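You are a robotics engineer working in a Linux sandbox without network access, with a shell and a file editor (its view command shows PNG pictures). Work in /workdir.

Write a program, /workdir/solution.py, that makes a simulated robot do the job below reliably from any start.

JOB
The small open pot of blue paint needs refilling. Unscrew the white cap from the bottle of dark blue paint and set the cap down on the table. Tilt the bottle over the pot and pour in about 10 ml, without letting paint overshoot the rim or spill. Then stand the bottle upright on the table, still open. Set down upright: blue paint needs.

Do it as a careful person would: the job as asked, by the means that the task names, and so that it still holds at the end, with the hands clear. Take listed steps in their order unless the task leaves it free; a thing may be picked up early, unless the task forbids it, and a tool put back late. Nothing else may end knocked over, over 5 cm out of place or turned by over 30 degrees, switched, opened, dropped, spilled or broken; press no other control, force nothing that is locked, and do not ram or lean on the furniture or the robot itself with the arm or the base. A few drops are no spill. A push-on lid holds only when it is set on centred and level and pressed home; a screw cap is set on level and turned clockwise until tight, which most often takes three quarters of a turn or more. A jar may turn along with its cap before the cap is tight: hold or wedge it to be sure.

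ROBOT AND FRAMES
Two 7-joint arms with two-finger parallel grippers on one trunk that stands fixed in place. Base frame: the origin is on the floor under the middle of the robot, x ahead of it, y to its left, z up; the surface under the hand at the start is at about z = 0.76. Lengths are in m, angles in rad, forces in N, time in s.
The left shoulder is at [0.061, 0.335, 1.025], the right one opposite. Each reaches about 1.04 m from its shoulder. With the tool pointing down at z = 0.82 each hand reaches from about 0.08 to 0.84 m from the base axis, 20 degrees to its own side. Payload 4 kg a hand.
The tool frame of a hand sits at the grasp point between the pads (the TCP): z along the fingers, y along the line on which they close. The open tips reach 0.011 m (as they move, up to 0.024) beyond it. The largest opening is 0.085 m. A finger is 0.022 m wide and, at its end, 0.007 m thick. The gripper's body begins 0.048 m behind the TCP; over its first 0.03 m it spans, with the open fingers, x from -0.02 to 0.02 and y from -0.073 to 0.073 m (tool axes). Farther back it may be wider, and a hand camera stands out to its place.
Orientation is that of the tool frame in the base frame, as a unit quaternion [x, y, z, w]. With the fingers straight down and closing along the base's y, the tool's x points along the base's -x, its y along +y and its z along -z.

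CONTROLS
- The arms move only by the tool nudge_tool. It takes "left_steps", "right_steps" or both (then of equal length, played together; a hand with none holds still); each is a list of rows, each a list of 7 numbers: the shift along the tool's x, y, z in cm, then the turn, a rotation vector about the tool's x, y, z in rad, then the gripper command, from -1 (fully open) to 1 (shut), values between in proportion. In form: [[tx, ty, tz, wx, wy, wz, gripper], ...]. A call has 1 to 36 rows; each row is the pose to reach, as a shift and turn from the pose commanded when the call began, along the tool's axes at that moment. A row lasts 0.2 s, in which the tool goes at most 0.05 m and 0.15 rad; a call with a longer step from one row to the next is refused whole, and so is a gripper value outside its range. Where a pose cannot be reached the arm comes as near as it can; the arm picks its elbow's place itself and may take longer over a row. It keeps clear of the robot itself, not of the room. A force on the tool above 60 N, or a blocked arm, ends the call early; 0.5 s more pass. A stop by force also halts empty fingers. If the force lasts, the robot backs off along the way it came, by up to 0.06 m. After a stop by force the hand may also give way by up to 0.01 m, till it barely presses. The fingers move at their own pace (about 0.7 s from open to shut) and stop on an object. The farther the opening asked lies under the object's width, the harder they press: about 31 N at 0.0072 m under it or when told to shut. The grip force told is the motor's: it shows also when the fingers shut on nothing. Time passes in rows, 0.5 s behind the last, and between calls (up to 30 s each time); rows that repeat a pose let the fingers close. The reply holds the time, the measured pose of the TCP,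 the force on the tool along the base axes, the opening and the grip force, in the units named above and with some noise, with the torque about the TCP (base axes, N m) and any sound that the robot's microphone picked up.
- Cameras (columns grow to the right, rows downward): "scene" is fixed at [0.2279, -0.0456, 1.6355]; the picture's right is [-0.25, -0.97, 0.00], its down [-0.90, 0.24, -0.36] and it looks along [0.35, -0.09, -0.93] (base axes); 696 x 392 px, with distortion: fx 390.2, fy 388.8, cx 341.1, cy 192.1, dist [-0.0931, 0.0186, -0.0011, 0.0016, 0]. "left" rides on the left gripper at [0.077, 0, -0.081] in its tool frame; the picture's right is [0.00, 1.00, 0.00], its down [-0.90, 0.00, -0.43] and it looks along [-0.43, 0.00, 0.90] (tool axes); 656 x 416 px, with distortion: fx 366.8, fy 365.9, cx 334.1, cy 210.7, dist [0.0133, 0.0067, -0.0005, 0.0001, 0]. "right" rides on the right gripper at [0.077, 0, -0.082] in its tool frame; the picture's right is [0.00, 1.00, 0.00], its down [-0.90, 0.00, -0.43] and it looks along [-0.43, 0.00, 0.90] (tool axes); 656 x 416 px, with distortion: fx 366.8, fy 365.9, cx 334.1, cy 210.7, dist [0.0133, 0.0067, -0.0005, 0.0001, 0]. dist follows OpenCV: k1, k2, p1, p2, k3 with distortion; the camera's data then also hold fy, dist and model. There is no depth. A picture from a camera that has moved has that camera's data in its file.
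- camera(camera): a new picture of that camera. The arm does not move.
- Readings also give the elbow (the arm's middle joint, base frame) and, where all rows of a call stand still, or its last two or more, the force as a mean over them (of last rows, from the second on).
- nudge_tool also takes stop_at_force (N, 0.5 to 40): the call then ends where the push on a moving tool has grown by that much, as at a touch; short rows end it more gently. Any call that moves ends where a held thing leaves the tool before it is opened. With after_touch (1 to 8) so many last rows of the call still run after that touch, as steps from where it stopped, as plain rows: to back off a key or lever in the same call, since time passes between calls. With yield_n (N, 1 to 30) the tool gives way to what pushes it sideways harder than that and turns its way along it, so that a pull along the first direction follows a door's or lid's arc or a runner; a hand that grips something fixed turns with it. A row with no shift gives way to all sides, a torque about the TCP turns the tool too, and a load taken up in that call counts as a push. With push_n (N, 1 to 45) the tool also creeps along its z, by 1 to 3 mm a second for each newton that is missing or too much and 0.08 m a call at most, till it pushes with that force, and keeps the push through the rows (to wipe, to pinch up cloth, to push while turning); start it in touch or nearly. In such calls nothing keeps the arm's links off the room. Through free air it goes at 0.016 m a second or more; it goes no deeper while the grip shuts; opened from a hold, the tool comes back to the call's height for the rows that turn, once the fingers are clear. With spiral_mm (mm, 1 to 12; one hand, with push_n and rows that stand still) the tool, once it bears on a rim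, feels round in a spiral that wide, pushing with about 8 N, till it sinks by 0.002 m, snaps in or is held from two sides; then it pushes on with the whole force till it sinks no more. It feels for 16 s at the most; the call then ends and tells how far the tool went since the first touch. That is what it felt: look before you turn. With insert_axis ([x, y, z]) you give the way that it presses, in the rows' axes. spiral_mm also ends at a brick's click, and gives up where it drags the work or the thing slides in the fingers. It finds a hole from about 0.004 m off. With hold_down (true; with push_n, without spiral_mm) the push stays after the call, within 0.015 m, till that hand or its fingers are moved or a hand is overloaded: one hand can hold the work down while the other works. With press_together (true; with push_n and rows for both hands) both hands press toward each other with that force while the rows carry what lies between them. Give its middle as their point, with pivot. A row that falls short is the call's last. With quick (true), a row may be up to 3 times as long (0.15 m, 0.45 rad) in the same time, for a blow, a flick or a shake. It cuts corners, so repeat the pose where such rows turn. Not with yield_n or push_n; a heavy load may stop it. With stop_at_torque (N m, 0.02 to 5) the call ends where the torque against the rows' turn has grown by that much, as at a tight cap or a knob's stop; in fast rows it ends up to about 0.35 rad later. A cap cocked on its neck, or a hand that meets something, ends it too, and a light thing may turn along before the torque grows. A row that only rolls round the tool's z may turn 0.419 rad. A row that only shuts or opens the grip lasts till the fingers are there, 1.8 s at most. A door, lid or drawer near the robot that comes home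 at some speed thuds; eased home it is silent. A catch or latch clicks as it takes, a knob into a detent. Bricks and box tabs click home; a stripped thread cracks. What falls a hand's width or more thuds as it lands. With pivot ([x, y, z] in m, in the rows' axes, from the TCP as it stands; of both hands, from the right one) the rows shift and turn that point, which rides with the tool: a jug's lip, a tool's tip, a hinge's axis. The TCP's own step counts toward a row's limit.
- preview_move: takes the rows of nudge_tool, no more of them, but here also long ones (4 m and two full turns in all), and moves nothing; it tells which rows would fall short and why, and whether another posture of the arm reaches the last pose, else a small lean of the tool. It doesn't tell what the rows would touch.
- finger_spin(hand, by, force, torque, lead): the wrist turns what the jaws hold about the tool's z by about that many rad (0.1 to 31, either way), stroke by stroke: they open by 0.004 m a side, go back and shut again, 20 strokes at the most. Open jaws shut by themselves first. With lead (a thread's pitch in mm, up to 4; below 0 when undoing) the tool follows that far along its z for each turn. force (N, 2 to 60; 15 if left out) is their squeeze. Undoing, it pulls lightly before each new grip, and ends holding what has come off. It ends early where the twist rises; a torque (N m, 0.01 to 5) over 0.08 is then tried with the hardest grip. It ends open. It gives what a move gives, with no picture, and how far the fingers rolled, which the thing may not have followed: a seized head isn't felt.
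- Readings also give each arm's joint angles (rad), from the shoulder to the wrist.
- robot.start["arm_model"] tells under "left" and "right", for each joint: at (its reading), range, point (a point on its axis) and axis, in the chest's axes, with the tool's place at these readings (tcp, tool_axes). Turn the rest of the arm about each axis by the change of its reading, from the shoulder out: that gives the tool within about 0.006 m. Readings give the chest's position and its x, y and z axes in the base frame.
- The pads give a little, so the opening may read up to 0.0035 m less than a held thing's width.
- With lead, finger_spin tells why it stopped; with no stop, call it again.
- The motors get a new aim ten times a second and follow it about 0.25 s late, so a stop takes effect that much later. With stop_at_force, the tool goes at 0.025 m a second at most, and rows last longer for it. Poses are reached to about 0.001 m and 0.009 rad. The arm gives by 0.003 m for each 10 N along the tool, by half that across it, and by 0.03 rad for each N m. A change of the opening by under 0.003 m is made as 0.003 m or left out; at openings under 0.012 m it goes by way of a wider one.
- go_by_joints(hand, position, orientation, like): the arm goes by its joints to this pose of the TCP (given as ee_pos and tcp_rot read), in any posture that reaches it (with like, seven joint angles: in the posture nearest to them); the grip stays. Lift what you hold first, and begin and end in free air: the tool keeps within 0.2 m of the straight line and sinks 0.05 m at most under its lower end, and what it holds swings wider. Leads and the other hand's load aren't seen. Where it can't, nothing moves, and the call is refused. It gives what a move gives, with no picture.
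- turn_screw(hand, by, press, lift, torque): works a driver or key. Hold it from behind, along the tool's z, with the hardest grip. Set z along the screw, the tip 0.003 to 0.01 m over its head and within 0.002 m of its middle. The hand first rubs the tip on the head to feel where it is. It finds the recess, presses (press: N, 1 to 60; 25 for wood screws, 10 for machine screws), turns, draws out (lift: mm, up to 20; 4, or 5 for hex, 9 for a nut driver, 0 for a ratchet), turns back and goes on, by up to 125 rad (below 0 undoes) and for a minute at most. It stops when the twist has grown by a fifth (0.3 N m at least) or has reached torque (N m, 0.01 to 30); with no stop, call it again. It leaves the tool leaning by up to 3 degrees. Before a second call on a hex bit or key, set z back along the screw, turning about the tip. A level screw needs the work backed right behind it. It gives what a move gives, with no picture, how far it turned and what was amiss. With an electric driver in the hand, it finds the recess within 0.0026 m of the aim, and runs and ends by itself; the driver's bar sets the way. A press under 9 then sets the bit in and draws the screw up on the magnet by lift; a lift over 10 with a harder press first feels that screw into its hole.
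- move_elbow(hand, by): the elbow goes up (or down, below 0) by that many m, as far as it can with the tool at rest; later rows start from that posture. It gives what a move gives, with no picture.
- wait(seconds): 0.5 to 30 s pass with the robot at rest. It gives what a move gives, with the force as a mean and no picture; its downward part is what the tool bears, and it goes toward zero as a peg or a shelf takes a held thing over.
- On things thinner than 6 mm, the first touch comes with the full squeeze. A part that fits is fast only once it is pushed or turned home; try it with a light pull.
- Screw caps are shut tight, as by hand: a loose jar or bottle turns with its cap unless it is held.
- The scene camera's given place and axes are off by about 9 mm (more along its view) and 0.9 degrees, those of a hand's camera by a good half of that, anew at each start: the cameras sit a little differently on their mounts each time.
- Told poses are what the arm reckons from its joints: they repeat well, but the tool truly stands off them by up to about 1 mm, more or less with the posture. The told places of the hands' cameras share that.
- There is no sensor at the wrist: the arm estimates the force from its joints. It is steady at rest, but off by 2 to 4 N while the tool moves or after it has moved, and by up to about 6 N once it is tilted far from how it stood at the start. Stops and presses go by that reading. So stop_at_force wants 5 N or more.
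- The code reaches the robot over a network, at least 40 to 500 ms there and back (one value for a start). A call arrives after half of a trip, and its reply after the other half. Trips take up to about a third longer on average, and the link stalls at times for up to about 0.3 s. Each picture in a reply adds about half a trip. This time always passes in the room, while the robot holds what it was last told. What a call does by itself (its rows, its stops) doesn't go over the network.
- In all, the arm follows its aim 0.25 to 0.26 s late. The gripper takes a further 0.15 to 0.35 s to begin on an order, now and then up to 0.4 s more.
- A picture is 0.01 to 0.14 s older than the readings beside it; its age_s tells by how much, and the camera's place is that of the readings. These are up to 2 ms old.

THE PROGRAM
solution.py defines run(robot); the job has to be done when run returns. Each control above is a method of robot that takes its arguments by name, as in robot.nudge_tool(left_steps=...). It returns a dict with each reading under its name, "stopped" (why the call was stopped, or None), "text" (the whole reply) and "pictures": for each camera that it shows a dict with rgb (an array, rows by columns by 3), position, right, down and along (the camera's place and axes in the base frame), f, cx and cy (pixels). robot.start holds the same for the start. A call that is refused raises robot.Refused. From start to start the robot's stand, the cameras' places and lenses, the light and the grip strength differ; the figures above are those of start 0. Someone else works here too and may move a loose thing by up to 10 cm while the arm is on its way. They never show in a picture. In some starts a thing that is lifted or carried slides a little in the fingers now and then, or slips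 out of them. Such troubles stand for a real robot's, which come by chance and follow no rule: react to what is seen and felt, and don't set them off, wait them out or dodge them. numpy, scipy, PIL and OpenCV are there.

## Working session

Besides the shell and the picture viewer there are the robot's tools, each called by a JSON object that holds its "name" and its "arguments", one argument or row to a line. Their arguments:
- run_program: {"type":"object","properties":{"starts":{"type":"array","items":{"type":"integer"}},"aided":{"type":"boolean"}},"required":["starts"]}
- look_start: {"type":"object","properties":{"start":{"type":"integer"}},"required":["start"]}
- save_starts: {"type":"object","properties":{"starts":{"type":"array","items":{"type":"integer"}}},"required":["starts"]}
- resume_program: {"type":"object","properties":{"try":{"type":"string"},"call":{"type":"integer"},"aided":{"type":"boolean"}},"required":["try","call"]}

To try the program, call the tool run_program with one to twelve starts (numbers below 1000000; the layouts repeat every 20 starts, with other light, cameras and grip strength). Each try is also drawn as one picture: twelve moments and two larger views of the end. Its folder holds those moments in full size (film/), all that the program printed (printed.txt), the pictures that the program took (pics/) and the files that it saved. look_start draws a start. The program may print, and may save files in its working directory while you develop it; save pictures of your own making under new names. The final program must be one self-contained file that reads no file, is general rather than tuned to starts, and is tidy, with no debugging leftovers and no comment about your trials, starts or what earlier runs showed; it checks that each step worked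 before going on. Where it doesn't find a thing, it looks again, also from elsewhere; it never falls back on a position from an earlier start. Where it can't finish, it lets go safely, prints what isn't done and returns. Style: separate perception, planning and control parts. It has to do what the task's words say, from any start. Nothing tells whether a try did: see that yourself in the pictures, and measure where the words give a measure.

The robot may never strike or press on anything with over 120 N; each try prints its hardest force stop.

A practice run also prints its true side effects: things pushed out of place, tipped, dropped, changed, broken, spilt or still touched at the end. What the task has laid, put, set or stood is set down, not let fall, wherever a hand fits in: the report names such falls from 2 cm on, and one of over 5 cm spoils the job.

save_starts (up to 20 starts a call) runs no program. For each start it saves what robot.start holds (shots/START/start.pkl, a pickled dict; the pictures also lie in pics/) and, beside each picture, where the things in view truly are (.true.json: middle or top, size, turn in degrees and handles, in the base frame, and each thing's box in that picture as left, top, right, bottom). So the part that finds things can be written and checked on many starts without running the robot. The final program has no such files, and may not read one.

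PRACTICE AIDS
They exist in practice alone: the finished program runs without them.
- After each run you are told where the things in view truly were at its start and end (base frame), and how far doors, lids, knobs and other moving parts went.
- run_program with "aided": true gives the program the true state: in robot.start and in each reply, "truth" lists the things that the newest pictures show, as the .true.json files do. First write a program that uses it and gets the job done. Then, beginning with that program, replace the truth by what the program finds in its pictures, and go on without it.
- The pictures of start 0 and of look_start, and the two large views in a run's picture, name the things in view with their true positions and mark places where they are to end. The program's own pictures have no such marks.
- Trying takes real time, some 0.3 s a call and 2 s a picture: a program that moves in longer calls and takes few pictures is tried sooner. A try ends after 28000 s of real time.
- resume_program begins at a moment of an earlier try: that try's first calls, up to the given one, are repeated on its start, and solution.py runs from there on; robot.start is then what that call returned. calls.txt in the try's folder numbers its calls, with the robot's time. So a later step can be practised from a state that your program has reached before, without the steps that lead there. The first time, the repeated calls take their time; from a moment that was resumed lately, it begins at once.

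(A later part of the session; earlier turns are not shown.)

```bash
cd /workdir/dev; cat p1_see.py
```

```text
# ---------------------------------------------------------------------------- perception

Colour = namedtuple("Colour", "blueness light")
Sighting = namedtuple("Sighting", "pose merit")
Pot = namedtuple("Pot", "xy level merit")


def best_of(findings):
    return max(filter(None, findings), key=lambda finding: finding.merit, default=None)


class View:
    """A picture with its camera model and its colours sorted into wood, white and blue."""

    def __init__(self, picture, mount_error=np.zeros(3)):
        axes = np.column_stack([picture["right"], picture["down"], picture["along"]])
        self.camera = Pose(np.asarray(picture["position"]) + axes @ mount_error, axes)
        self.focal = np.array([picture["f"], picture.get("fy", picture["f"])])
        self.centre = np.array([picture["cx"], picture["cy"]])
        self.dist = np.asarray(picture.get("dist", np.zeros(5)), float)
        self.size = np.array(picture["rgb"].shape[1::-1])

        self.log = np.log(cv2.GaussianBlur(picture["rgb"].astype(np.float32), (0, 0), 0.8) + 6)
        red, green, blue = cv2.split(self.log)
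        warm = blue - red < -0.3
        wood = np.median(self.log[warm], axis=0) if warm.mean() > 0.02 else np.array([5, 4.8, 4.48])
        # Measured against the table's wood, so that a colour cast drops out: 0 on wood,
        # about 0.5 on white or grey, about 0.85 on the paint.
        self.blueness = blue - red - np.float32(wood[2] - wood[0])
        greenness = green - red - (wood[1] - wood[0])
        self.light = green - wood[1]
        self.wood = (abs(self.blueness) < 0.14) & (abs(greenness) < 0.1) & (self.light > -0.9)
        self.white = (abs(self.blueness - 0.53) < 0.17) & (self.light > -0.15)
        self.blue = ((abs(self.blueness - 1.03) < 0.37) & (abs(self.light + 0.57) < 0.83)
                     & (abs(greenness / (abs(self.blueness) + 1e-6) - 0.46) < 0.16))

    def project(self, points):
        local = self.camera.local(points)
        x, y = np.moveaxis(local[..., :2] / np.maximum(local[..., 2:], 1e-3), -1, 0)
        k1, k2, p1, p2, k3 = self.dist
        r2 = np.minimum(x * x + y * y, 2.0)
        gain = 1 + r2 * (k1 + r2 * (k2 + r2 * k3))
        bent = [x * gain + 2 * p1 * x * y + p2 * (r2 + 2 * x * x),
                y * gain + p1 * (r2 + 2 * y * y) + 2 * p2 * x * y]
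        return np.stack(bent, axis=-1) * self.focal + self.centre

    def rays(self, pixels):
        flat = (np.reshape(pixels, (-1, 1, 2)) - self.centre) / self.focal
        flat = cv2.undistortPoints(flat, np.eye(3), self.dist).reshape(-1, 2)
        return np.column_stack([flat, np.ones(len(flat))]) @ self.camera.axes.T

    def at_height(self, rays, height):
        """Where the rays pass that height over the table, as x and y."""
        eye = self.camera.at
        return eye[:2] + rays[:, :2] * (TABLE_Z + height - eye[2]) / np.minimum(rays[:, 2:], -1e-3)

    def shows(self, pixels):
        inside = (pixels > 1) & (pixels < self.size - 2)
        return inside[..., 0] & inside[..., 1]

    @staticmethod
    def sample(image, pixels):
        """Reads the image at an array of pixels of shape (m, n, 2)."""
        return cv2.remap(np.asarray(image, np.float32), pixels.astype(np.float32), None,
                         cv2.INTER_LINEAR, borderMode=cv2.BORDER_REPLICATE)

    def crossings(self, points, tangents):
        """The pixels of points on an edge, and the directions across that edge in the picture."""
        pixels = self.project(points)
        along = self.project(points + 1e-4 * tangents) - pixels
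        return pixels, along[..., ::-1] * [1, -1] / np.maximum(norm(along), 1e-9)[..., None]

    def sharpness(self, pixels, reach):
        """From 0 to 1, how much the colour differs between that far before and behind each pixel."""
        change = self.sample(self.log, pixels + reach) - self.sample(self.log, pixels - reach)
        step = np.sqrt(np.einsum("...i,...i", change, change))
        return step / (step + 0.25) * self.shows(pixels)

    def patches(self, mask, height, least_area, most_area):
        """The mask's patches over the work area that have such a true area if they are at that
        height, the largest first, each as its middle pixel and its place."""
        _, _, stats, middles = cv2.connectedComponentsWithStats(mask.astype(np.uint8))
        found = []
        for number in 1 + np.argsort(-stats[1:, cv2.CC_STAT_AREA])[:20]:
            pixels, xy = stats[number, cv2.CC_STAT_AREA], self.at_height(self.rays(middles[number]), height)[0]
            area = pixels * (self.camera.local(on_table(xy) + height * UP)[2] / self.focal[0]) ** 2
            if pixels > 50 and least_area < area < most_area and 0.2 < xy[0] < 0.95 and abs(xy[1]) < 0.6:
                found.append((middles[number], xy))
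        return found

    def band_colours(self, pose, bands):
        """The blueness and light of each (low, high, radius) band of a round thing, or nan where
        it doesn't show. Later bands hide earlier ones."""
        canvas = np.zeros(self.size[::-1], np.uint8)
        for number, (low, high, radius) in enumerate(bands, 1):
            rims = np.concatenate([radius * RING + low * UP, radius * RING + high * UP])
            hull = cv2.convexHull(np.round(self.project(pose.place(rims))).astype(np.int32))
            cv2.fillConvexPoly(canvas, hull, number)
        regions = [canvas == number for number in range(1, len(bands) + 1)]
        return [Colour(*(np.median(image[region]) if region.sum() >= 15 else np.nan
                         for image in (self.blueness, self.light))) for region in regions]


class Lathe(namedtuple("Lathe", "profile rings")):
    """A round solid: its profile as (height, radius) and its edges as (height, radius, side).

    The side is 1 for the half of an edge that faces the eye, -1 for the other, 0 for both.
    """

    def outline(self, eye):
        """The visible edges in the solid's own frame, as points and tangents."""
        azimuth, away = bearing(eye), max(norm(eye[:2]), 1e-6)
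        points, tangents = [], []
        for (low, first), (high, last) in zip(self.profile, self.profile[1:]):
            slope = (last - first) / (high - low)
            for height in np.arange(low + 0.0007, high, 0.0016):
                radius = first + slope * (height - low)
                cosine = (radius - slope * (height - eye[2])) / away
                for side in (1, -1) if abs(cosine) < 0.95 else ():
                    out = heading(azimuth + side * np.arccos(cosine))
                    points.append(radius * out + height * UP)
                    tangents.append(slope * out + UP)
        for height, radius, side in self.rings:
            for angle in np.arange(0.0008, 2 * np.pi * radius, 0.0016) / radius:
                if side * np.cos(angle) >= 0:
                    points.append(radius * heading(azimuth + angle) + height * UP)
                    tangents.append(heading(azimuth + angle + np.pi / 2))
        return np.array(points), np.array(tangents)


class OpenFingers:
    """The edges of the fully open pads that the hand's own camera sees, in the tool frame."""
    EDGES = np.array([[[6, 42.5, 11], [-6, 42.5, 11]], [[-11, 42.5, 5], [-11, 42.5, -12]],
                      [[11, 44.0, 6], [11, 44.0, -22]], [[11, 50.0, 6], [11, 50.0, -22]],
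                      [[10.5, 43.5, 9.3], [10.5, 48.5, 9.3]]]) / 1000

    def outline(self, eye):
        edges = np.concatenate([self.EDGES, self.EDGES * [1, -1, 1]])
        points = np.linspace(edges[:, 0], edges[:, 1], 8)
        along = edges[:, 1] - edges[:, 0]
        tangents = np.broadcast_to(along / norm(along)[:, None], points.shape)
        return points.reshape(-1, 3), tangents.reshape(-1, 3)


LABEL = (0.013, 0.060)
SHOULDER_PROFILE = [(0.072, BOTTLE_RADIUS), (0.077, 0.0158), (0.081, 0.013)]
NECK_PROFILE = [(CAP_SEAT, NECK_RADIUS), (BOTTLE_HEIGHT, NECK_RADIUS)]
LABEL_RINGS = [(height, BOTTLE_RADIUS, 1) for height in LABEL]
MOUTH_RINGS = [(BOTTLE_HEIGHT, NECK_RADIUS, -1), (BOTTLE_HEIGHT, NECK_RADIUS - 0.0012, 0)]
CAPPED_BOTTLE = Lathe(
    [(0.004, BOTTLE_RADIUS), *SHOULDER_PROFILE, (CAP_SEAT, CAP_RADIUS), (CAP_SEAT + 0.014, CAP_RADIUS)],
    [*LABEL_RINGS, (CAP_SEAT, CAP_RADIUS, 1), (CAP_SEAT + CAP_HEIGHT, CAP_RADIUS - 0.0004, 0)])
OPEN_BOTTLE = Lathe([(0.004, BOTTLE_RADIUS), *SHOULDER_PROFILE, *NECK_PROFILE], LABEL_RINGS + MOUTH_RINGS)
LOOSE_CAP = Lathe([(0.0, CAP_RADIUS), (0.014, CAP_RADIUS)],
                  [(0.0, CAP_RADIUS, 1), (CAP_HEIGHT, CAP_RADIUS - 0.0004, 0)])
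# The edges that the holding hand's camera sees, as (height, radius, from and to which degree):
# the mouth outside and inside, the neck's foot, the collar, the shoulder and the label.
HELD_BOTTLE_ARCS = [(BOTTLE_HEIGHT, NECK_RADIUS, -90, 90), (BOTTLE_HEIGHT, NECK_RADIUS - 0.0012, -180, 180),
                    (0.0856, 0.0088, 100, 260), (0.085, 0.0113, 90, 270),
                    (0.0717, BOTTLE_RADIUS, 100, 260), (LABEL[1], BOTTLE_RADIUS, 110, 250)]


def edge_strengths(view, solid, pose_of, middle, spans, grid):
    """For each grid point round the middle, how sharp an edge each outline point lies on."""
    pose = pose_of(middle)
    points, tangents = solid.outline(pose.local(view.camera.at))
    pixels, across = view.crossings(pose.place(points), tangents @ pose.axes.T)
    swings = np.array([10 * (view.project(pose_of(middle + 0.1 * span).place(points)) - pixels)
                       for span in np.diag(spans)])
    stride = np.median(norm(swings), axis=1).max() * (grid[1, -1] - grid[0, -1])
    return view.sharpness(pixels + np.tensordot(grid, swings, 1), max(1.3, 0.45 * stride) * across)


def distinct(ranked, spacing, most):
    """The first few of the ranked points that lie that far apart along some axis."""
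    chosen = []
    for point in ranked[:300]:
        if len(chosen) < most and all(np.any(abs(point - other) > spacing) for other in chosen):
            chosen.append(point)
    return chosen


def fit_edges(view, solid, pose_of, spans):
    """Finds the parameters, each within its span of zero, whose pose lays the solid's outline
    on the picture's edges. The merit is the share of the outline in view that lies on an edge."""
    spans = np.array(spans, float)

    def search(middle, scale, count):
        grid = box_grid(1, [count] * len(spans))
        strengths = edge_strengths(view, solid, pose_of, middle, scale * spans, grid)
        order = np.argsort(-strengths.mean(axis=1))
        return middle + grid[order] * scale * spans, strengths[order[0]]

    guess = np.zeros(len(spans))
    fits = []
    for seed in distinct([guess, *search(guess, 1.0, 15)[0]], 0.2 * spans, 5):
        for scale in (0.18, 0.05):
            ranked, strength = search(seed, scale, 7)
            seed = ranked[0]
        fits.append((seed, strength))
    seed, strength = max(fits, key=lambda fit: fit[1].mean())
    return Sighting(pose_of(seed), np.sum(strength > 0.3) / max(np.sum(strength > 0), 0.6 * len(strength)))


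def measure_mount_error(picture, tool):
    """How far the camera sits off its told place, in its own axes, judged by the open fingers."""
    view = View(picture)
    seen = fit_edges(view, OpenFingers(), lambda p: tool.shifted(view.camera.axes @ p), [0.012, 0.012, 0.016])
    return (tool.at - seen.pose.at) @ view.camera.axes if seen.merit > 0.7 else None


def fit_on_table(view, solid, guess, span):
    """Fits a standing or lying solid within that span of the guess."""
    if is_upright(guess):
        # The free height takes up what is left of the camera's error.
        seen = fit_edges(view, solid, guess.shifted, [span, span, 0.005])
        return Sighting(Pose(on_table(seen.pose.at), guess.axes), seen.merit)
    middle = guess.place(solid.profile[-1][0] / 2 * UP)

    def rolled(p):
        swing = turn(p[2] * UP)
        return Pose(middle + [p[0], p[1], 0] + swing @ (guess.at - middle), swing @ guess.axes)

    return fit_edges(view, solid, rolled, [span, span, 0.3])


def bottle_colours(view, pose):
    """The colours of the bottle's label, shoulder and top, if it has that pose."""
    label, _, shoulder, _, top = view.band_colours(pose, [
        (*LABEL, 0.016), (LABEL[1], 0.072, BOTTLE_RADIUS), (0.072, 0.078, 0.015),
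        (0.084, CAP_SEAT, CAP_RADIUS), (0.091, 0.099, 0.007)])
    return label, shoulder, top


def wears_cap(view, pose):
    _, shoulder, top = bottle_colours(view, pose)
    return top.blueness < 0.66 and top.light > shoulder.light + 0.1


def looks_like_bottle(view, pose):
    label, shoulder, _ = bottle_colours(view, pose)
    return shoulder.blueness > 0.58 and not label.blueness > shoulder.blueness - 0.2


def fit_bottle(view, capped, guess):
    """The bottle near the guess, or None."""
    seen = fit_on_table(view, CAPPED_BOTTLE if capped else OPEN_BOTTLE, guess, 0.018)
    genuine = looks_like_bottle(view, seen.pose) and (wears_cap(view, seen.pose) or not capped)
    return seen if seen.merit > 0.7 and genuine else None


def find_bottle(view, capped):
    """The bottle, found by its blue shoulder: standing if there is one, else lying."""
    upright = [standing(xy + 0.008 * heading(bearing(xy - view.camera.at[:2]))[:2])
               for _, xy in view.patches(view.blue, 0.074, 4e-5, 2e-3)]
    fallen = (lying(xy - 0.027 * heading(azimuth)[:2], azimuth, BOTTLE_RADIUS, BOTTLE_HEIGHT)
              for _, xy in view.patches(view.blue, 0.025, 1e-4, 1.4e-3)
              for azimuth in np.radians(np.arange(0, 360, 30)))
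    labelled = (guess for guess in fallen if bottle_colours(view, guess)[0].blueness > 0.15)
    for guesses in (upright, itertools.islice(labelled, 24)):
        seen = best_of(fit_bottle(view, capped, guess) for guess in guesses)
        if seen and seen.merit > 0.83:
            return seen
    return None


def blue_ends(view, lines):
    """Where the blue first ends along each line of pixels, as a part of its length, else nan."""
    values = cv2.GaussianBlur(view.sample(view.blueness, lines), (7, 1), 1.5)
    inside = np.median(values[:, :4])
    steps = values.shape[1] - 1
    left = values < inside - 0.22
    first = np.argmax(left, axis=1)
    rows = np.arange(len(lines))
    before, after = values[rows, first - 1], values[rows, first]
    ends = (first - (inside - 0.22 - after) / np.maximum(before - after, 1e-6)) / steps
    return np.where(left.any(axis=1) & (first > 0), ends, np.nan)


def fit_pot(view, middle):
    """Fits the pot to the blue patch round that pixel, which is the paint's surface as far as
    the rim lets it be seen. Gives None if the patch has another shape."""
    guess = view.at_height(view.rays(middle), 0.02)[0]
    scale = view.focal[0] / norm(view.camera.at - on_table(guess))
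    spokes = 0.038 * scale * heading(np.linspace(0, 2 * np.pi, 72, endpoint=False))[:, :2]
    ends = blue_ends(view, middle + spokes[:, None] * np.linspace(0, 1, 160)[:, None])
    rays = view.rays((middle + spokes * ends[:, None])[np.isfinite(ends)].reshape(-1, 2)) \
        if np.isfinite(ends).sum() > 40 else None
    if rays is None:
        return None

    def misses(p):
        xy, level = p[:2] / 1000, p[2] / 1000
        paint = norm(view.at_height(rays, level) - xy) - paint_radius(level)
        rim = norm(view.at_height(rays, POT_HEIGHT) - xy) - POT_BORE
        return np.append(scale * np.maximum(paint, rim), 0.15 * (p[2] - 16))

    rough = least_squares(misses, np.append(1000 * guess, 16), loss="soft_l1", max_nfev=15)
    fit = least_squares(misses, rough.x, loss="cauchy", f_scale=0.7, max_nfev=15)
    merit = np.sum(abs(fit.fun[:-1]) < max(1.3, 0.0009 * scale)) / len(spokes)
    level = fit.x[2] / 1000
    return Pot(fit.x[:2] / 1000, level, merit) if merit > 0.6 and 0.003 < level < 0.03 else None


def find_pot(view):
    return best_of(fit_pot(view, middle) for middle, _ in view.patches(view.blue, 0.02, 2e-4, 2.2e-3))


def pot_stays(view, xy):
    pot = fit_pot(view, view.project(on_table(xy) + 0.02 * UP))
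    return pot is not None and norm(pot.xy - xy) < 0.004


def read_level(view, xy):
    """The paint's height on the pot's far wall, or None where it doesn't show clearly."""
    far = heading(bearing(xy - view.camera.at[:2]) + np.radians(np.linspace(-50, 50, 41)))
    heights = np.linspace(0.006, POT_HEIGHT + 0.002, 120)
    wall = on_table(xy) + far[:, None] * paint_radius(heights)[:, None] + heights[:, None] * UP
    levels = heights[0] + np.ptp(heights) * blue_ends(view, view.project(wall))
    if np.isfinite(levels).mean() < 0.6:
        return None
    agreeing = abs(levels - np.nanmedian(levels)) < 0.0007
    return float(levels[agreeing].mean()) if agreeing.mean() > 0.5 else None


def find_loose_cap(view, near, radius):
    """The cap, standing or lying on the table within that radius, or None."""
    found = []
    for _, xy in view.patches(view.white, 0.012, 1e-4, 1.1e-3):
        if norm(xy - near) < radius:
            guesses = [standing(xy)] + [lying(xy, azimuth, CAP_RADIUS, CAP_HEIGHT)
                                        for azimuth in np.radians(np.arange(0, 360, 30))]
            for guess in guesses:
                seen = fit_on_table(view, LOOSE_CAP, guess, 0.008)
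                body, = view.band_colours(seen.pose, [(0, CAP_HEIGHT, CAP_RADIUS)])
                if seen.merit > 0.75 and 0.3 < body.blueness < 0.7 and body.light > -0.4:
                    found.append(seen)
                    if is_upright(guess) and seen.merit > 0.9:
                        break
    return best_of(found)


def measure_grip(view, tool, planned):
    """The open bottle's pose in the holding tool's frame, or None if it isn't seen there.

    It may have slid and swung far from the planned pose, in the plane of the pads. The search
    runs over shifts across the line of sight, sideways and along it, and over the swing."""
    heights, radii, angles = np.array([(height, radius, angle) for height, radius, first, last in HELD_BOTTLE_ARCS
                                       for angle in np.radians(np.arange(first, last + 1, 13))]).T
    points = radii[:, None] * heading(angles) + (heights[:, None] - CAP_SEAT) * UP
    neck = planned.place(CAP_SEAT * UP)
    sight = (neck - CAMERA_PLACE) / norm(neck - CAMERA_PLACE)
    shifts = np.array([np.cross([0, 1, 0], sight), [0, 1, 0], sight])

    def frames(tries):
        return neck + tries[:, :3] @ shifts, turn(tries[:, 3:] * [0, 1, 0]) @ planned.axes

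    def ranked(tries, reach):
        necks, axes = frames(tries)
        turned = np.swapaxes(tool.axes @ axes, 1, 2)
        pixels, across = view.crossings(tool.place(necks)[:, None] + points @ turned,
                                        heading(angles + np.pi / 2) @ turned)
        merits = view.sharpness(pixels, reach * across).mean(axis=1)
        return tries[np.argsort(-merits)], merits.max()

    coarse = box_grid([0.02, 0, 0.024, 0.5], [41, 1, 13, 15]) + [-0.013, 0, 0.002, 0.2]
    fine = box_grid([0.001, 0.001, 0.003, 0.06], [5, 3, 3, 5])
    fits = []
    for seed in distinct(ranked(coarse, 3.5)[0], [0.003, 1, 0.005, 0.12], 8):
        for scale, reach in ((1, 2.5), (0.5, 1.6), (0.25, 1.2), (0.12, 1.2)):
            tries, merit = ranked(seed + scale * fine, reach)
            seed = tries[0]
        necks, axes = frames(tries[:1])
        fits.append(Sighting(Pose(necks[0] - CAP_SEAT * axes[0, :, 2], axes[0]), merit))
    seen = best_of(fits)
    return seen.pose if seen.merit > 0.46 else None


class TableMap:
    """Which parts of the table were seen to be bare wood."""
    CELL = 0.005

    def __init__(self):
        x, y = np.meshgrid(np.arange(0.15, 1.0, self.CELL), np.arange(-0.6, 0.7, self.CELL), indexing="ij")
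        self.cells = np.stack([x, y, np.full_like(x, TABLE_Z)], axis=-1)
        self.bare = np.zeros(x.shape, bool)

    def add(self, view):
        pixels = view.project(self.cells)
        near = norm(self.cells - view.camera.at) < 0.65
        wood = (view.sample(view.wood, pixels) > 0.7) & view.shows(pixels) & near
        self.bare |= cv2.morphologyEx(wood.astype(np.uint8), cv2.MORPH_OPEN, np.ones((3, 3))) > 0

    def renew(self, view, xy):
        """Takes the table round that place from this view alone. Tells whether it is bare."""
        away = norm(self.cells[..., :2] - xy)
        self.bare &= away > 0.055
        self.add(view)
        return not self.unknown()[away < 0.03].any()

    def unknown(self):
        """The cells not seen to be bare, without small specks of paint."""
        return cv2.morphologyEx((~self.bare).astype(np.uint8), cv2.MORPH_OPEN, np.ones((3, 3))) > 0

    def clutter(self):
        """The unknown cells behind the table's front edge."""
        return self.unknown() & (self.depth() > 0)

    def depth(self):
        """How far behind the table's front edge each cell lies."""
        return self.CELL * np.cumsum(np.cumsum(self.bare, axis=0) > 0, axis=0)

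    def room(self):
        """Each cell's distance from the nearest one not known to be bare."""
        return self.CELL * cv2.distanceTransform((~self.unknown()).astype(np.uint8), cv2.DIST_L2, 5)
```

```bash
cd /workdir/dev; cat p2_plan.py
```

```text
# ------------------------------------------------------------------------------ planning

HOLD_HEIGHT = 0.045             # of the holding hand's TCP over the bottle's foot
HOLD_PITCH = np.radians(10)     # lifts the wrist off the table
CAP_HOLD = 0.0265               # of the TCP over the cap's foot; the cap stands out below the tips
CAP_OPENING, LYING_OPENING = 0.047, 0.055      # of fingers round the cap and the lying bottle
CARRY_GAP = 0.03                # under the carried bottle and the hand that holds it
LIP_GAP = 0.02                  # between the pot's rim and the bottle's lip
DRY_TILT, STEEPEST_TILT = np.radians(50), np.radians(125)

BOTTLE_HULL = np.concatenate([radius * RING + height * UP for height, radius in (
    (0, BOTTLE_RADIUS), (0.04, BOTTLE_RADIUS), *SHOULDER_PROFILE, (BOTTLE_HEIGHT, NECK_RADIUS))])
HAND_HULL = np.concatenate([
    np.array([[0.011, 0.026, 0.022], [0.014, 0.036, -0.005], [0.018, 0.06, -0.06]]) * [x, y, 1]
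    for x in (1, -1) for y in (1, -1)] + [0.04 * RING - 0.09 * UP, 0.047 * RING - 0.2 * UP])


def hand_axes(azimuth, pitch):
    """Fingers along the azimuth and pitched down, closing level, with the camera on top."""
    z = np.cos(pitch) * heading(azimuth) - np.sin(pitch) * UP
    x = np.sin(pitch) * heading(azimuth) + np.cos(pitch) * UP
    return np.column_stack([x, np.cross(z, x), z])


PLANNED_GRIP = Pose(HOLD_HEIGHT * UP, hand_axes(0.0, HOLD_PITCH)).inverse()


def has_slid(grip):
    """Whether the bottle sits too far off its planned place in the fingers to be poured from."""
    return grip.differs_from(PLANNED_GRIP, 0.012, np.radians(8))


def from_above(xy, height, azimuth=np.pi):
    return Pose(on_table(xy) + height * UP, hand_axes(azimuth, np.pi / 2))


def lookouts(side):
    """Poses from which a hand's camera covers the table in front of the robot."""
    sign = 1 if side == "left" else -1
    return [from_above((x, sign * y), height)
            for x, y, height in ((0.46, 0.16, 0.33), (0.60, 0.20, 0.28), (0.36, 0.26, 0.28))]


def approach(bottle):
    """The left hand's poses on its way round the bottle, the grasp last."""
    stages = (((0.13, 0.15), (0.12, 0.03), (0.05, 0.01), (0, 0)) if is_upright(bottle)
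              else ((0.15, 0), (0.08, 0), (0.04, 0), (0.009, 0)))
    return [bottle.carry(PLANNED_GRIP.inverse().shifted([-back, 0, up])) for back, up in stages]


def distance_to_segment(points, first, last):
    along = last - first
    part = np.clip((points - first) @ along / max(along @ along, 1e-9), 0, 1)
    return norm(points - first - part[..., None] * along)


def distance_to_holder(points, bottle):
    """How far the points are from the standing bottle and the hand that holds it."""
    return distance_to_segment(points, bottle.at[:2], bottle.place([-0.3, 0, 0])[:2])


def rank_stands(table, xy, pot):
    """The bottle standing at xy, turned for each way that the left hand may come, the freest first."""
    clutter = table.cells[table.clutter()][:, :2]

    def cost(azimuth):
        way = heading(azimuth)[:2]
        hand = xy - 0.04 * way, xy - 0.26 * way
        crowding = np.clip(0.09 - distance_to_segment(clutter, *hand), 0, None).sum()
        near_pot = max(0.0, 0.105 - distance_to_segment(pot, *hand))
        stretch = norm(xy - WRIST_BEHIND * way - SHOULDER["left"][:2])
        awkward = max(0.0, 0.36 - stretch, stretch - 0.66)
        return crowding + 300 * near_pot + 40 * awkward + 1.5 * abs(azimuth + np.pi / 2)

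    return [standing(xy, azimuth) for azimuth in sorted(np.radians(np.arange(-130, -25, 10)), key=cost)]


def away_from_pot(xy, pot):
    """That place, or the nearest one that leaves room between the bottle and the pot."""
    return pot + max(0.06, norm(xy - pot)) * heading(bearing(xy - pot))[:2]


def in_right_reach(xy):
    """That place, or the nearest one at which the right hand gets over the bottle's cap."""
    shoulder = SHOULDER["right"][:2]
    return shoulder + min(0.67, norm(xy - shoulder)) * heading(bearing(xy - shoulder))[:2]


def fingers_clear_pot(tool, opening, pot):
    tips = tool.place([[0, side * (opening / 2 + 0.005), 0.015] for side in (1, -1)])
    return all(tip[2] > TABLE_Z + POT_HEIGHT or norm(tip[:2] - pot) > POT_RADIUS + 0.012 for tip in tips)


def rank_cap_places(table, bottle, pot):
    """Bare places for the cap, out of the way of the bottle, its hand and the pot."""
    cells = table.cells[..., :2]
    pouring_side = pot - 0.11 * heading(pour_azimuth(pot))[:2]
    margins = [table.room() - 0.035, table.depth() - 0.075, norm(cells - pot) - 0.085,
               distance_to_holder(cells, bottle) - 0.13,
               distance_to_segment(cells, bottle.at[:2], pouring_side) - 0.09,
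               distance_to_segment(cells, pot, pouring_side) - 0.07,
               0.68 - norm(cells - SHOULDER["right"][:2]), cells[..., 0] - 0.3]
    cost = norm(cells - bottle.at[:2]) + 20 * sum(np.clip(-margin, 0, None) for margin in margins)
    places = []
    for _ in range(4):
        places.append(cells[np.unravel_index(np.argmin(cost), cost.shape)])
        cost[norm(cells - places[-1]) < 0.04] = np.inf
    return places


def rank_cap_grasps(cap, bottle, pot):
    """Ways to take the loose cap from above that keep clear of the bottle, its hand and the pot."""
    xy = cap.place(CAP_HEIGHT / 2 * UP)[:2]
    azimuths = (np.pi + np.radians([0, 30, -30, 60, -60, 90, -90]) if is_upright(cap)
                else bearing(cap.axes[:, 2]) + np.array([0, np.pi]))
    grasps = [from_above(xy, CAP_HOLD, azimuth) for azimuth in azimuths]
    broad = np.array([[0, 0.06, 0], [0, -0.06, 0], [0, 0, 0], [0.08, 0, 0]])
    return [grasp for grasp in grasps if fingers_clear_pot(grasp, CAP_OPENING, pot)
            and distance_to_holder(grasp.place(broad)[:, :2], bottle).min() > 0.065]


def rank_gauge_poses(pot, bottle):
    """The right hand's poses for looking over the pot's near rim at the paint's far edge."""
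    dip, above_axis = np.radians(50), np.radians(9)
    poses = []
    for azimuth in np.radians([90, 70, 110, 50, 130]):
        eye = on_table(pot) + 0.018 * UP - 0.185 * hand_axes(azimuth, dip)[:, 2]
        axes = hand_axes(azimuth, dip + above_axis - CAMERA_SQUINT)
        poses.append(Pose(eye - axes @ CAMERA_PLACE, axes))
    return sorted(poses, key=lambda pose: max(0.0, 0.11 - distance_to_holder(pose.at[:2], bottle)))


def clear_tool_pose(bottle, grip, pot):
    """The tool's pose for that pose of the bottle, raised clear of the table and the pot."""
    tool = bottle.carry(grip.inverse())
    points = np.concatenate([bottle.place(BOTTLE_HULL), tool.place(HAND_HULL)])
    floor = np.interp(norm(points[:, :2] - pot) - POT_RADIUS, [0.008, 0.03], [POT_HEIGHT + 0.009, CARRY_GAP])
    return tool.shifted(max(0.0, np.max(TABLE_Z + floor - points[:, 2])) * UP)


def carry_path(first, last, grip, pot):
    """Tool poses that take the bottle from one pose to another."""
    return [clear_tool_pose(first.toward(last, part), grip, pot) for part in np.linspace(0, 1, 13)]


def resting_tool_pose(bottle, grip):
    """The tool's pose with the bottle on the table, leaning a little if the hand would touch."""
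    for lean in np.radians(np.arange(0, 14, 2)):
        leaning = bottle.carry(Pose(BOTTLE_RADIUS * np.sin(lean) * UP, turn([0, lean, 0])))
        tool = leaning.carry(grip.inverse())
        if tool.place(HAND_HULL)[:, 2].min() > TABLE_Z + 0.006:
            break
    return tool


def pour_azimuth(pot):
    """Pouring across the left arm's reach keeps its wrist well inside its range."""
    return bearing(pot - SHOULDER["left"][:2]) - np.pi / 2


class Pouring(namedtuple("Pouring", "pot azimuth lean")):
    """A way to pour: toward the azimuth, with the hand leaning that far from straight above."""

    def bottle_pose(self, tilt):
        axes = turn(tilt * np.cross(UP, heading(self.azimuth))) @ turn((self.azimuth + self.lean) * UP)
        lip = NECK_RADIUS * heading(-self.lean) + BOTTLE_HEIGHT * UP
        return Pose(on_table(self.pot) + (POT_HEIGHT + LIP_GAP) * UP - axes @ lip, axes)

    def path(self, first, last, grip):
        """Tool poses that tilt the bottle about its lip, the first tilt left out."""
        count = max(1, int(np.ceil(abs(last - first) / np.radians(7))))
        return [clear_tool_pose(self.bottle_pose(tilt), grip, self.pot)
                for tilt in np.linspace(first, last, count + 1)[1:]]


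def rank_pourings(pot):
    return [Pouring(pot, pour_azimuth(pot) + np.radians(swing), np.radians(lean))
            for swing, lean in ((0, 18), (15, 10), (0, 32), (-15, 18), (25, 0), (15, 32), (0, 45))]


class Doser:
    """Decides from the amounts seen in the pot when to tilt further and when to stop."""
    SLOW_FLOW = 0.65        # ml/s; a slower stream tends to break off
    NO_FLOW = 0.2
    LAG = 0.3               # s, till the bottle begins to tilt back
    STILL_TO_COME = 1.1     # the last drops, and the rise at the wall as the paint comes to rest

    def __init__(self, amount, period):
        """Begins with that amount in the pot, and with that time between pictures."""
        self.first, self.period = amount, period
        self.times, self.amounts = [], []
        self.amount, self.flow = amount, 0.0
        self.running, self.looks = False, 0

    def note(self, clock, amount):
        """Takes a reading; the clock is that of the last move, as pictures tell no time."""
        self.looks += 1
        self.times.append(clock + self.looks * self.period)
        self.amounts.append(amount)
        self.running |= abs(amount - self.first) > 0.55
        recent = max(2, np.sum(np.array(self.times) > self.times[-1] - 1.5))
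        ages, amounts = np.array(self.times[-recent:]) - self.times[-1], np.array(self.amounts[-recent:])
        if len(ages) > 1:
            self.flow = max(0.0, theilslopes(amounts, ages)[0])
        self.amount = np.median((amounts - self.flow * ages)[-5:])

    def enough(self):
        ending = self.amount + self.STILL_TO_COME + self.flow * (self.LAG + 1.5 * self.period)
        return self.running and ending > DOSE - (0.3 if self.flow < self.SLOW_FLOW else 0)

    def stalled(self):
        """Paint that has come to rest in the neck gushes if it is tilted on, but runs gently
        again after the bottle has been tilted back."""
        return self.running and self.flow < self.NO_FLOW and self.looks * self.period > 2.2

    def further_tilt(self, tilt):
        """By how much to tilt on now. Near the level, each degree lets out the most paint."""
        if (self.running or self.first) and self.looks * self.period < 1.4:
            return 0.0
        if self.running and not self.NO_FLOW < self.flow < self.SLOW_FLOW:
            return 0.0
        self.looks = 0
        return np.radians(1.5 if self.running else 2 if tilt > np.radians(77) else 4)


def steps_through(start, poses, stride, swing):
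    """Poses one row apart along the straight ways from the start through the given poses."""
    steps = []
    for pose in poses:
        distance, angle = start.gap_to(pose)
        count = max(1, int(np.ceil(max(distance / stride, angle / swing))))
        steps += [start.toward(pose, (k + 1) / count) for k in range(count)]
        start = pose
    return steps
```

```bash
cd /workdir/dev; cat p3_ctl.py
```

```text
# ------------------------------------------------------------------------------- control

class Trouble(Exception):
    """A step that can't be brought off."""


class Slipped(Trouble):
    """A thing is no longer in the fingers as it was gripped."""


class Hand:
    """One arm with its gripper and camera, moved by poses in the base frame."""
    MOST_ROWS = 36

    def __init__(self, robot, side, readings):
        self.robot, self.side, self.readings = robot, side, readings
        self.aim = self.pose
        self.opening = FULL_OPENING
        self.held_radius = None
        self.mount_errors = []

    @property
    def pose(self):
        return Pose(np.array(self.readings[self.side + "_ee_pos"], float),
                    Rotation.from_quat(self.readings[self.side + "_tcp_rot"]).as_matrix())

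    @property
    def width(self):
        return self.readings[self.side + "_width"]

    @property
    def pinching(self):
        """Whether the fingers are shut on anything at all."""
        return self.opening == 0 and self.width > 0.004

    def calibrate(self, picture):
        """Places the camera by the open fingers in its picture."""
        if len(self.mount_errors) < 3 and self.width > FULL_OPENING - 0.001:
            error = measure_mount_error(picture, self.pose)
            if error is not None:
                self.mount_errors.append(error)

    def view(self, picture):
        return View(picture, np.median(self.mount_errors, axis=0)) if self.mount_errors else View(picture)

    def look(self, calibrating=True):
        picture = self.robot.camera(camera=self.side)["pictures"][self.side]
        if calibrating:
            self.calibrate(picture)
        return self.view(picture)

    def rows(self, poses):
        command = 1 - 2 * self.opening / FULL_OPENING
        return {self.side + "_steps": [
            [*(100 * self.aim.local(pose.at)).tolist(),
             *(turn_between(self.aim.axes, pose.axes) @ self.aim.axes).tolist(), command]
            for pose in poses]}

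    def can_reach(self, poses):
        try:
            reply = self.robot.preview_move(**self.rows(poses[-self.MOST_ROWS:]))
        except self.robot.Refused:
            return False
        return self.side + " hand would fall short" not in reply

    def first_in_reach(self, poses):
        for pose in poses:
            if self.can_reach([pose]):
                return pose
        raise Trouble(f"the {self.side} hand has no free way to its work")

    def wait(self, seconds):
        self.readings.update(self.robot.wait(seconds=seconds))
        self.check_hold()
        return self.readings["clock"]

    def check_hold(self):
        if self.held_radius and not self.is_shut_on(self.held_radius):
            self.held_radius = None
            raise Slipped(f"the {self.side} hand keeps losing what it holds")

    def is_shut_on(self, radius):
        return -0.005 < self.width - 2 * radius < 0.004

    def move(self, *poses, stride=0.035, swing=0.14, **options):
        """Goes through the poses. Tells whether it came to the last one without a stop."""
        if self.pose.differs_from(self.aim, 0.0025, 0.025):
            self.aim = self.pose
        steps = steps_through(self.aim, poses, stride, swing)
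        for first in range(0, len(steps), self.MOST_ROWS):
            part = steps[first:first + self.MOST_ROWS]
            reply = self.robot.nudge_tool(**self.rows(part), **options)
            self.readings.update(reply)
            self.aim = self.pose if reply["stopped"] else part[-1]
            if reply["stopped"] and self.held_radius:
                self.wait(0.5)
            self.check_hold()
            if reply["stopped"] or self.pose.differs_from(self.aim, 0.005, 0.05):
                return False
        return True

    def go(self, *poses, **options):
        """Goes through the poses; after a stop it tries the rest of the way once, gently."""
        if self.move(*poses, **options):
            return
        nearest = np.argmin([np.dot(self.pose.gap_to(pose), (1, 0.1)) for pose in poses])
        if not self.move(*poses[nearest:], **options, stop_at_force=15):
            raise Trouble(f"the {self.side} hand can't get where it has to go")

    def travel(self, pose, height):
        """Goes to the pose by a way that keeps at least that height over the table."""
        self.go(raised(self.aim, height), raised(pose, height), pose)

    def set_opening(self, opening):
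        self.opening, self.held_radius = opening, None
        self.move(self.aim)

    def grip(self, radius):
        """Shuts the fingers. Tells whether they hold a thing of that radius."""
        self.set_opening(0)
        self.held_radius = radius if self.is_shut_on(radius) else None
        return bool(self.held_radius)

    def feel_down(self, expected):
        """Sinks till it touches, at about that height of the TCP. An early touch must repeat."""
        for _ in range(4):
            before = self.aim.at[2]
            if self.move(self.aim.shifted(min(0, expected - 0.012 - before) * UP), stride=0.0015, stop_at_force=6):
                break
            if self.aim.at[2] < expected + 0.003 or self.aim.at[2] > before - 0.0025:
                return
        raise Trouble(f"the {self.side} hand doesn't feel the table")

    def unscrew(self):
        """Turns the held cap counterclockwise. Tells whether it came off."""
        reply = self.robot.finger_spin(hand=self.side, by=-4 * np.pi, force=30, torque=1.5, lead=-3)
        self.readings.update(reply)
        self.aim = self.pose
        came_off = "come off" in reply["text"]
        if not came_off:
            self.opening, self.held_radius = self.width, None
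        return came_off


class Refill:
    """The job, step by step."""

    def __init__(self, robot):
        self.robot = robot
        self.readings = dict(robot.start)
        self.left, self.right = (Hand(robot, side, self.readings) for side in ("left", "right"))
        self.table = TableMap()
        self.pot = self.home = None     # the places of the pot and of the standing bottle
        self.bottle = None              # its pose when it last was on the table
        self.grip = PLANNED_GRIP        # its pose in the left tool's frame
        self.pouring, self.tilt = None, 0.0
        self.capped, self.cap_down, self.poured, self.stands = True, False, 0.0, True

    # Finding things.

    def look(self, hand):
        view = hand.look()
        self.table.add(view)
        return view

    def search(self, find, hands, what):
        """Looks from where the hands are, and then from lookout after lookout."""
        for poses in [[None] * len(hands), *zip(*(lookouts(hand.side) for hand in hands))]:
            for hand, pose in zip(hands, poses):
                if pose is not None:
                    hand.travel(pose, 0.2)
                found = find(self.look(hand))
                if found is not None:
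                    return found
        raise Trouble(f"the {what} is nowhere to be seen")

    def locate_bottle(self):
        hands = [self.left] if self.right.held_radius else [self.left, self.right]
        self.bottle = self.search(lambda view: find_bottle(view, self.capped), hands, "bottle").pose
        self.stands = is_upright(self.bottle)

    def survey(self):
        hands, views = [self.left, self.right], []
        for hand in hands:
            picture = self.robot.start["pictures"][hand.side]
            hand.calibrate(picture)
            views.append(hand.view(picture))
            self.table.add(views[-1])
        self.pot = (best_of(map(find_pot, views)) or self.search(find_pot, hands, "pot")).xy
        self.locate_bottle()
        self.home = self.bottle.at[:2]

    # Handling the bottle.

    def held_bottle(self):
        return self.left.pose.carry(self.grip)

    def check_grip(self):
        """Follows any slide of the open bottle in the fingers. Tells whether it was seen there."""
        for _ in range(0 if self.capped else 2):
            grip = measure_grip(self.left.look(), self.left.pose, PLANNED_GRIP)
            if grip is not None:
                if grip.differs_from(self.grip, 0.004, np.radians(2.5)):
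                    self.grip = grip
                    self.tilt = tilt_of(self.held_bottle())
                return True
        return False

    def choose_approach(self):
        options = rank_stands(self.table, self.bottle.at[:2], self.pot) if self.stands else [self.bottle]
        opening = FULL_OPENING if self.stands else LYING_OPENING
        for option in options:
            poses = approach(option)
            if fingers_clear_pot(poses[-1], opening, self.pot) and self.left.can_reach(poses):
                self.bottle, self.left.opening = option, opening
                return
        raise Trouble("the bottle is out of reach")

    def close_in(self):
        """Brings the open left hand round the bottle, looking again at each stage.
        Tells whether the bottle stayed where it was expected."""
        for stage, leeway in enumerate((0.02, 0.015, 0.012, 0.007)):
            pose = approach(self.bottle)[stage]
            if stage == 0:
                self.left.travel(pose, 0.17)
            elif not self.left.move(pose, stride=0.02):
                return False
            seen = fit_bottle(self.look(self.left), self.capped, self.bottle)
            if seen is None or norm(seen.pose.at - self.bottle.at) > leeway:
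                return False
            self.bottle = seen.pose
        return True

    def take_bottle(self):
        """Ends with the bottle standing on the table in the left hand's grip."""
        left = self.left
        for _ in range(6):
            self.choose_approach()
            if self.close_in() and left.grip(BOTTLE_RADIUS):
                seen = left.pose.inverse().carry(self.bottle)
                self.grip = Pose(seen.at * [1, 0, 1], PLANNED_GRIP.axes)
                if self.stands:
                    self.bottle = self.held_bottle()
                    self.home = self.bottle.at[:2]
                else:
                    self.lower_bottle()
                return
            self.release_bottle()
            self.locate_bottle()
        raise Trouble("the bottle couldn't be gripped")

    def lower_bottle(self):
        """Rights the held bottle and stands it at its place, without letting go."""
        left = self.left
        if self.pouring and self.tilt > DRY_TILT:
            self.tilt_to(DRY_TILT)
        self.pouring = None
        for stand in rank_stands(self.table, away_from_pot(self.home, self.pot), self.pot):
            path = carry_path(self.held_bottle(), stand, self.grip, self.pot)
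            if left.can_reach(path + [resting_tool_pose(stand, self.grip)]):
                break
        else:
            raise Trouble("the bottle can't be brought to the table")
        left.go(*path, stride=0.015)
        self.stands = False
        seen = self.check_grip()
        for _ in range(3):
            grip = self.grip
            rest = resting_tool_pose(stand, grip)
            if seen:
                left.go(rest.shifted(0.012 * UP), stride=0.005)
            left.feel_down(rest.at[2] if seen else rest.at[2] - 0.015)
            seen = self.check_grip()
            if not self.grip.differs_from(grip, np.inf, np.radians(5)):
                break
            left.go(left.aim.shifted(0.012 * UP), stride=0.005)
        else:
            raise Slipped("the bottle keeps swinging in the fingers")
        self.bottle, self.stands = stand, True

    def release_bottle(self):
        """Opens the left hand, and takes it straight back and then up."""
        left = self.left
        if left.pinching:
            left.set_opening(FULL_OPENING if left.aim.axes[2, 2] > -0.7 else LYING_OPENING)
        back = left.aim.shifted(-0.07 * left.aim.axes[:, 2])
        left.go(back, raised(back.shifted(-0.05 * back.axes[:, 2]), 0.19), stride=0.02)
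        left.set_opening(FULL_OPENING)
        self.pouring = None

    def abandon_bottle(self):
        """Puts down whatever is left of the grip on the bottle."""
        left = self.left
        left.held_radius = None
        bottle = self.held_bottle()
        if left.pinching and not self.stands and (not is_upright(bottle) or norm(bottle.at[:2] - self.pot) < 0.06):
            self.grip = self.grip.carry(Pose(-0.02 * UP, np.eye(3)))    # it may hang lower
            self.attempt(self.lower_bottle)
        if left.pinching and not self.stands:
            self.attempt(lambda: left.feel_down(TABLE_Z + 0.03))
        self.release_bottle()

    # The cap.

    def twist_cap_off(self):
        right = self.right
        if norm(in_right_reach(self.home) - self.home) > 0.01:
            self.home = in_right_reach(self.home)
            self.lower_bottle()
        bottle = self.held_bottle()
        xy, height = bottle.at[:2], bottle.at[2] - TABLE_Z + CAP_SEAT + CAP_HOLD
        right.opening = CAP_OPENING
        right.travel(from_above(xy, height + 0.04), height + 0.04)
        seen = fit_on_table(self.look(right), CAPPED_BOTTLE, bottle, 0.008)
        if seen.merit > 0.6:
            # Across the holding fingers the bottle's place is felt; along them both cameras count.
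            xy = bottle.place([bottle.local(seen.pose.at)[0] / 2, 0, 0])[:2]
        if (right.move(from_above(xy, height + 0.035), from_above(xy, height), stride=0.01, stop_at_force=10)
                and right.grip(CAP_RADIUS) and right.unscrew()):
            right.go(right.aim.shifted(0.022 * UP), stride=0.005)
            self.capped = False

    def pick_up_cap(self):
        right = self.right
        near = right.aim.at[:2]
        cap = self.search(lambda view: find_loose_cap(view, near, 0.25), [right], "cap").pose
        for height in (0.15, 0.07, None):
            grasp = right.first_in_reach(rank_cap_grasps(cap, self.bottle, self.pot))
            if height:
                right.travel(raised(grasp, height), min(0.15, right.aim.at[2] - TABLE_Z))
                seen = find_loose_cap(right.look(), grasp.at[:2], 0.03)
                if seen is None:
                    return
                cap = seen.pose
        if right.move(raised(grasp, 0.06), grasp, stride=0.01, stop_at_force=10):
            right.grip(CAP_RADIUS)

    def place_cap(self):
        right = self.right
        for _ in range(5):
            rest = right.first_in_reach([from_above(xy, CAP_HOLD)
                                         for xy in rank_cap_places(self.table, self.bottle, self.pot)])
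            right.travel(raised(rest, 0.135), 0.135)
            if self.table.renew(right.look(), rest.at[:2]):
                break
        else:
            raise Trouble("no bare place is seen for the cap")
        right.go(rest.shifted(0.012 * UP), stride=0.02)
        right.feel_down(rest.at[2])
        right.set_opening(CAP_OPENING)
        right.go(right.aim.shifted(0.06 * UP), stride=0.015)
        self.cap_down = find_loose_cap(right.look(), rest.at[:2], 0.05) is not None

    def remove_cap(self):
        """Unscrews the cap and sets it down, fetching it again from wherever it may fall."""
        right = self.right
        for _ in range(6):
            self.attempt(self.twist_cap_off if self.capped else self.pick_up_cap, Slipped)
            if right.held_radius:
                self.attempt(self.place_cap, Slipped)
            if not self.cap_down:
                right.set_opening(CAP_OPENING)
                right.go(raised(right.aim, 0.16), stride=0.01)
            self.capped = wears_cap(self.left.look(), self.held_bottle())
            if self.cap_down and not self.capped:
                return
        raise Trouble("the cap can't be brought to the table")

    # Pouring.

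    def watch_pot(self):
        """Sets the right hand's camera on the pot, wherever that is now."""
        right = self.right
        right.opening = FULL_OPENING
        for _ in range(5):
            right.travel(right.first_in_reach(rank_gauge_poses(self.pot, self.bottle)), 0.14)
            right.look()
            view = right.look()
            pot = find_pot(view) or self.search(find_pot, [right], "pot")
            stayed = norm(pot.xy - self.pot) < 0.015
            self.pot = pot.xy
            if stayed and pot_stays(view, pot.xy) and read_level(view, pot.xy):
                return
        raise Trouble("the paint's level in the pot can't be read")

    def bring_bottle_over_pot(self):
        for pouring in rank_pourings(self.pot):
            path = carry_path(self.held_bottle(), pouring.bottle_pose(DRY_TILT), self.grip, self.pot)
            if self.left.can_reach(path + pouring.path(DRY_TILT, STEEPEST_TILT, self.grip)):
                self.stands = False
                self.left.go(*path, stride=0.015)
                self.pouring, self.tilt = pouring, DRY_TILT
                return
        raise Trouble("the pot is out of reach")

    def tilt_to(self, tilt):
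        self.left.go(*self.pouring.path(self.tilt, tilt, self.grip))
        self.tilt = tilt

    def level(self):
        """The paint's level, or None if the pot isn't clearly in its place."""
        view = self.right.look(calibrating=False)
        return read_level(view, self.pot) if pot_stays(view, self.pot) else None

    def settled_level(self):
        """The mean level of some pictures, or None, and the time that one picture takes."""
        first, second = self.left.wait(0.5), self.left.wait(0.5)
        levels = [self.level() for _ in range(3)]
        period = max(0.05, (self.left.wait(0.5) - 2 * second + first) / 3)
        return (None if None in levels else np.mean(levels)), period

    def let_paint_run(self, amount_at, period):
        """Tilts the bottle bit by bit until enough will have run out or the paint stops running.
        Tells whether the pot and the bottle stayed in their places."""
        doser = Doser(self.poured, period)
        while (level := self.level()) is not None:
            doser.note(self.readings["clock"], amount_at(level))
            if doser.running:
                self.poured = doser.amount + doser.STILL_TO_COME
            if doser.enough() or doser.stalled():
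                return True
            further = doser.further_tilt(self.tilt)
            if further:
                in_hand = doser.running or (self.check_grip() and not has_slid(self.grip))
                if not in_hand or self.tilt >= STEEPEST_TILT:
                    break
                self.tilt_to(self.tilt + further)
        return False

    def dose(self):
        """Pours, tilts back and reads how much has come, until that is enough or something moves."""
        before = self.poured
        empty, period = self.settled_level()
        if empty is None:
            return

        def amount_at(level):
            return before + paint_between(empty, level)

        for _ in range(4):
            in_order = self.let_paint_run(amount_at, period)
            steepest = self.tilt
            self.tilt_to(max(DRY_TILT, steepest - np.radians(25)))
            self.left.wait(3)
            level, _ = self.settled_level()
            if level is None:
                return
            self.poured = amount_at(level)
            if self.has_poured() or not (in_order and self.check_grip()) or has_slid(self.grip):
                return
            self.tilt_to(steepest)

    def has_poured(self):
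        return self.poured > DOSE - DOSE_LEEWAY

    def pour(self):
        for _ in range(7):
            if self.has_poured():
                return
            if has_slid(self.grip):
                self.release_bottle()
                self.take_bottle()
            self.watch_pot()
            self.bring_bottle_over_pot()
            self.dose()
            self.lower_bottle()
        if not self.has_poured():
            raise Trouble("too little paint came out")

    def leave_bottle(self):
        self.release_bottle()
        self.locate_bottle()
        if not self.stands:
            raise Slipped("the bottle keeps falling over")

    # The whole job.

    def attempt(self, step, troubles=Trouble):
        """Runs the step. Gives what went wrong in it, if anything."""
        try:
            step()
        except troubles as trouble:
            return trouble
        return None

    def with_bottle(self, step):
        """Runs a step that needs the bottle in the hand, taking it up again if it slips."""
        for retries in range(3, -1, -1):
            try:
                if not self.left.held_radius:
                    self.take_bottle()
                return step()
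            except Slipped:
                if not retries:
                    raise
                self.abandon_bottle()
                self.park_right()
                self.locate_bottle()

    def park_right(self):
        self.right.travel(lookouts("right")[-1], 0.2)

    def let_go(self):
        """Leaves both hands empty and clear, after putting down what they hold."""
        if self.left.held_radius and not self.stands:
            yield self.lower_bottle
        if self.right.held_radius:
            yield self.place_cap
        yield lambda: self.right.set_opening(CAP_OPENING if self.right.pinching else self.right.opening)
        if self.left.pinching or self.left.aim.at[2] < TABLE_Z + 0.15:
            yield self.abandon_bottle
        yield lambda: self.right.go(raised(self.right.aim, 0.18))

    def work(self):
        self.survey()
        trouble = self.attempt(lambda: self.with_bottle(self.remove_cap))
        if trouble and (self.capped or self.right.held_radius):
            raise trouble
        self.with_bottle(self.pour)
        self.with_bottle(self.leave_bottle)

    def left_undone(self):
        return [text for text, done in (
            ("the cap isn't off", not self.capped),
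            ("the cap isn't set down on the table", self.cap_down),
            (f"{self.poured:.1f} ml are poured, not {DOSE:.0f}", abs(self.poured - DOSE) < 2),
            ("the bottle doesn't stand upright", self.stands)) if not done]


def run(robot):
    job = Refill(robot)
    troubles = (Trouble, robot.Refused)
    trouble = job.attempt(job.work, troubles)
    for step in job.let_go():
        job.attempt(step, troubles)
    undone = job.left_undone()
    if trouble or undone:
        print("Not done:", "; ".join(undone + ([str(trouble)] if trouble else [])))
    else:
        print(f"Done: {job.poured:.1f} ml poured.")
```

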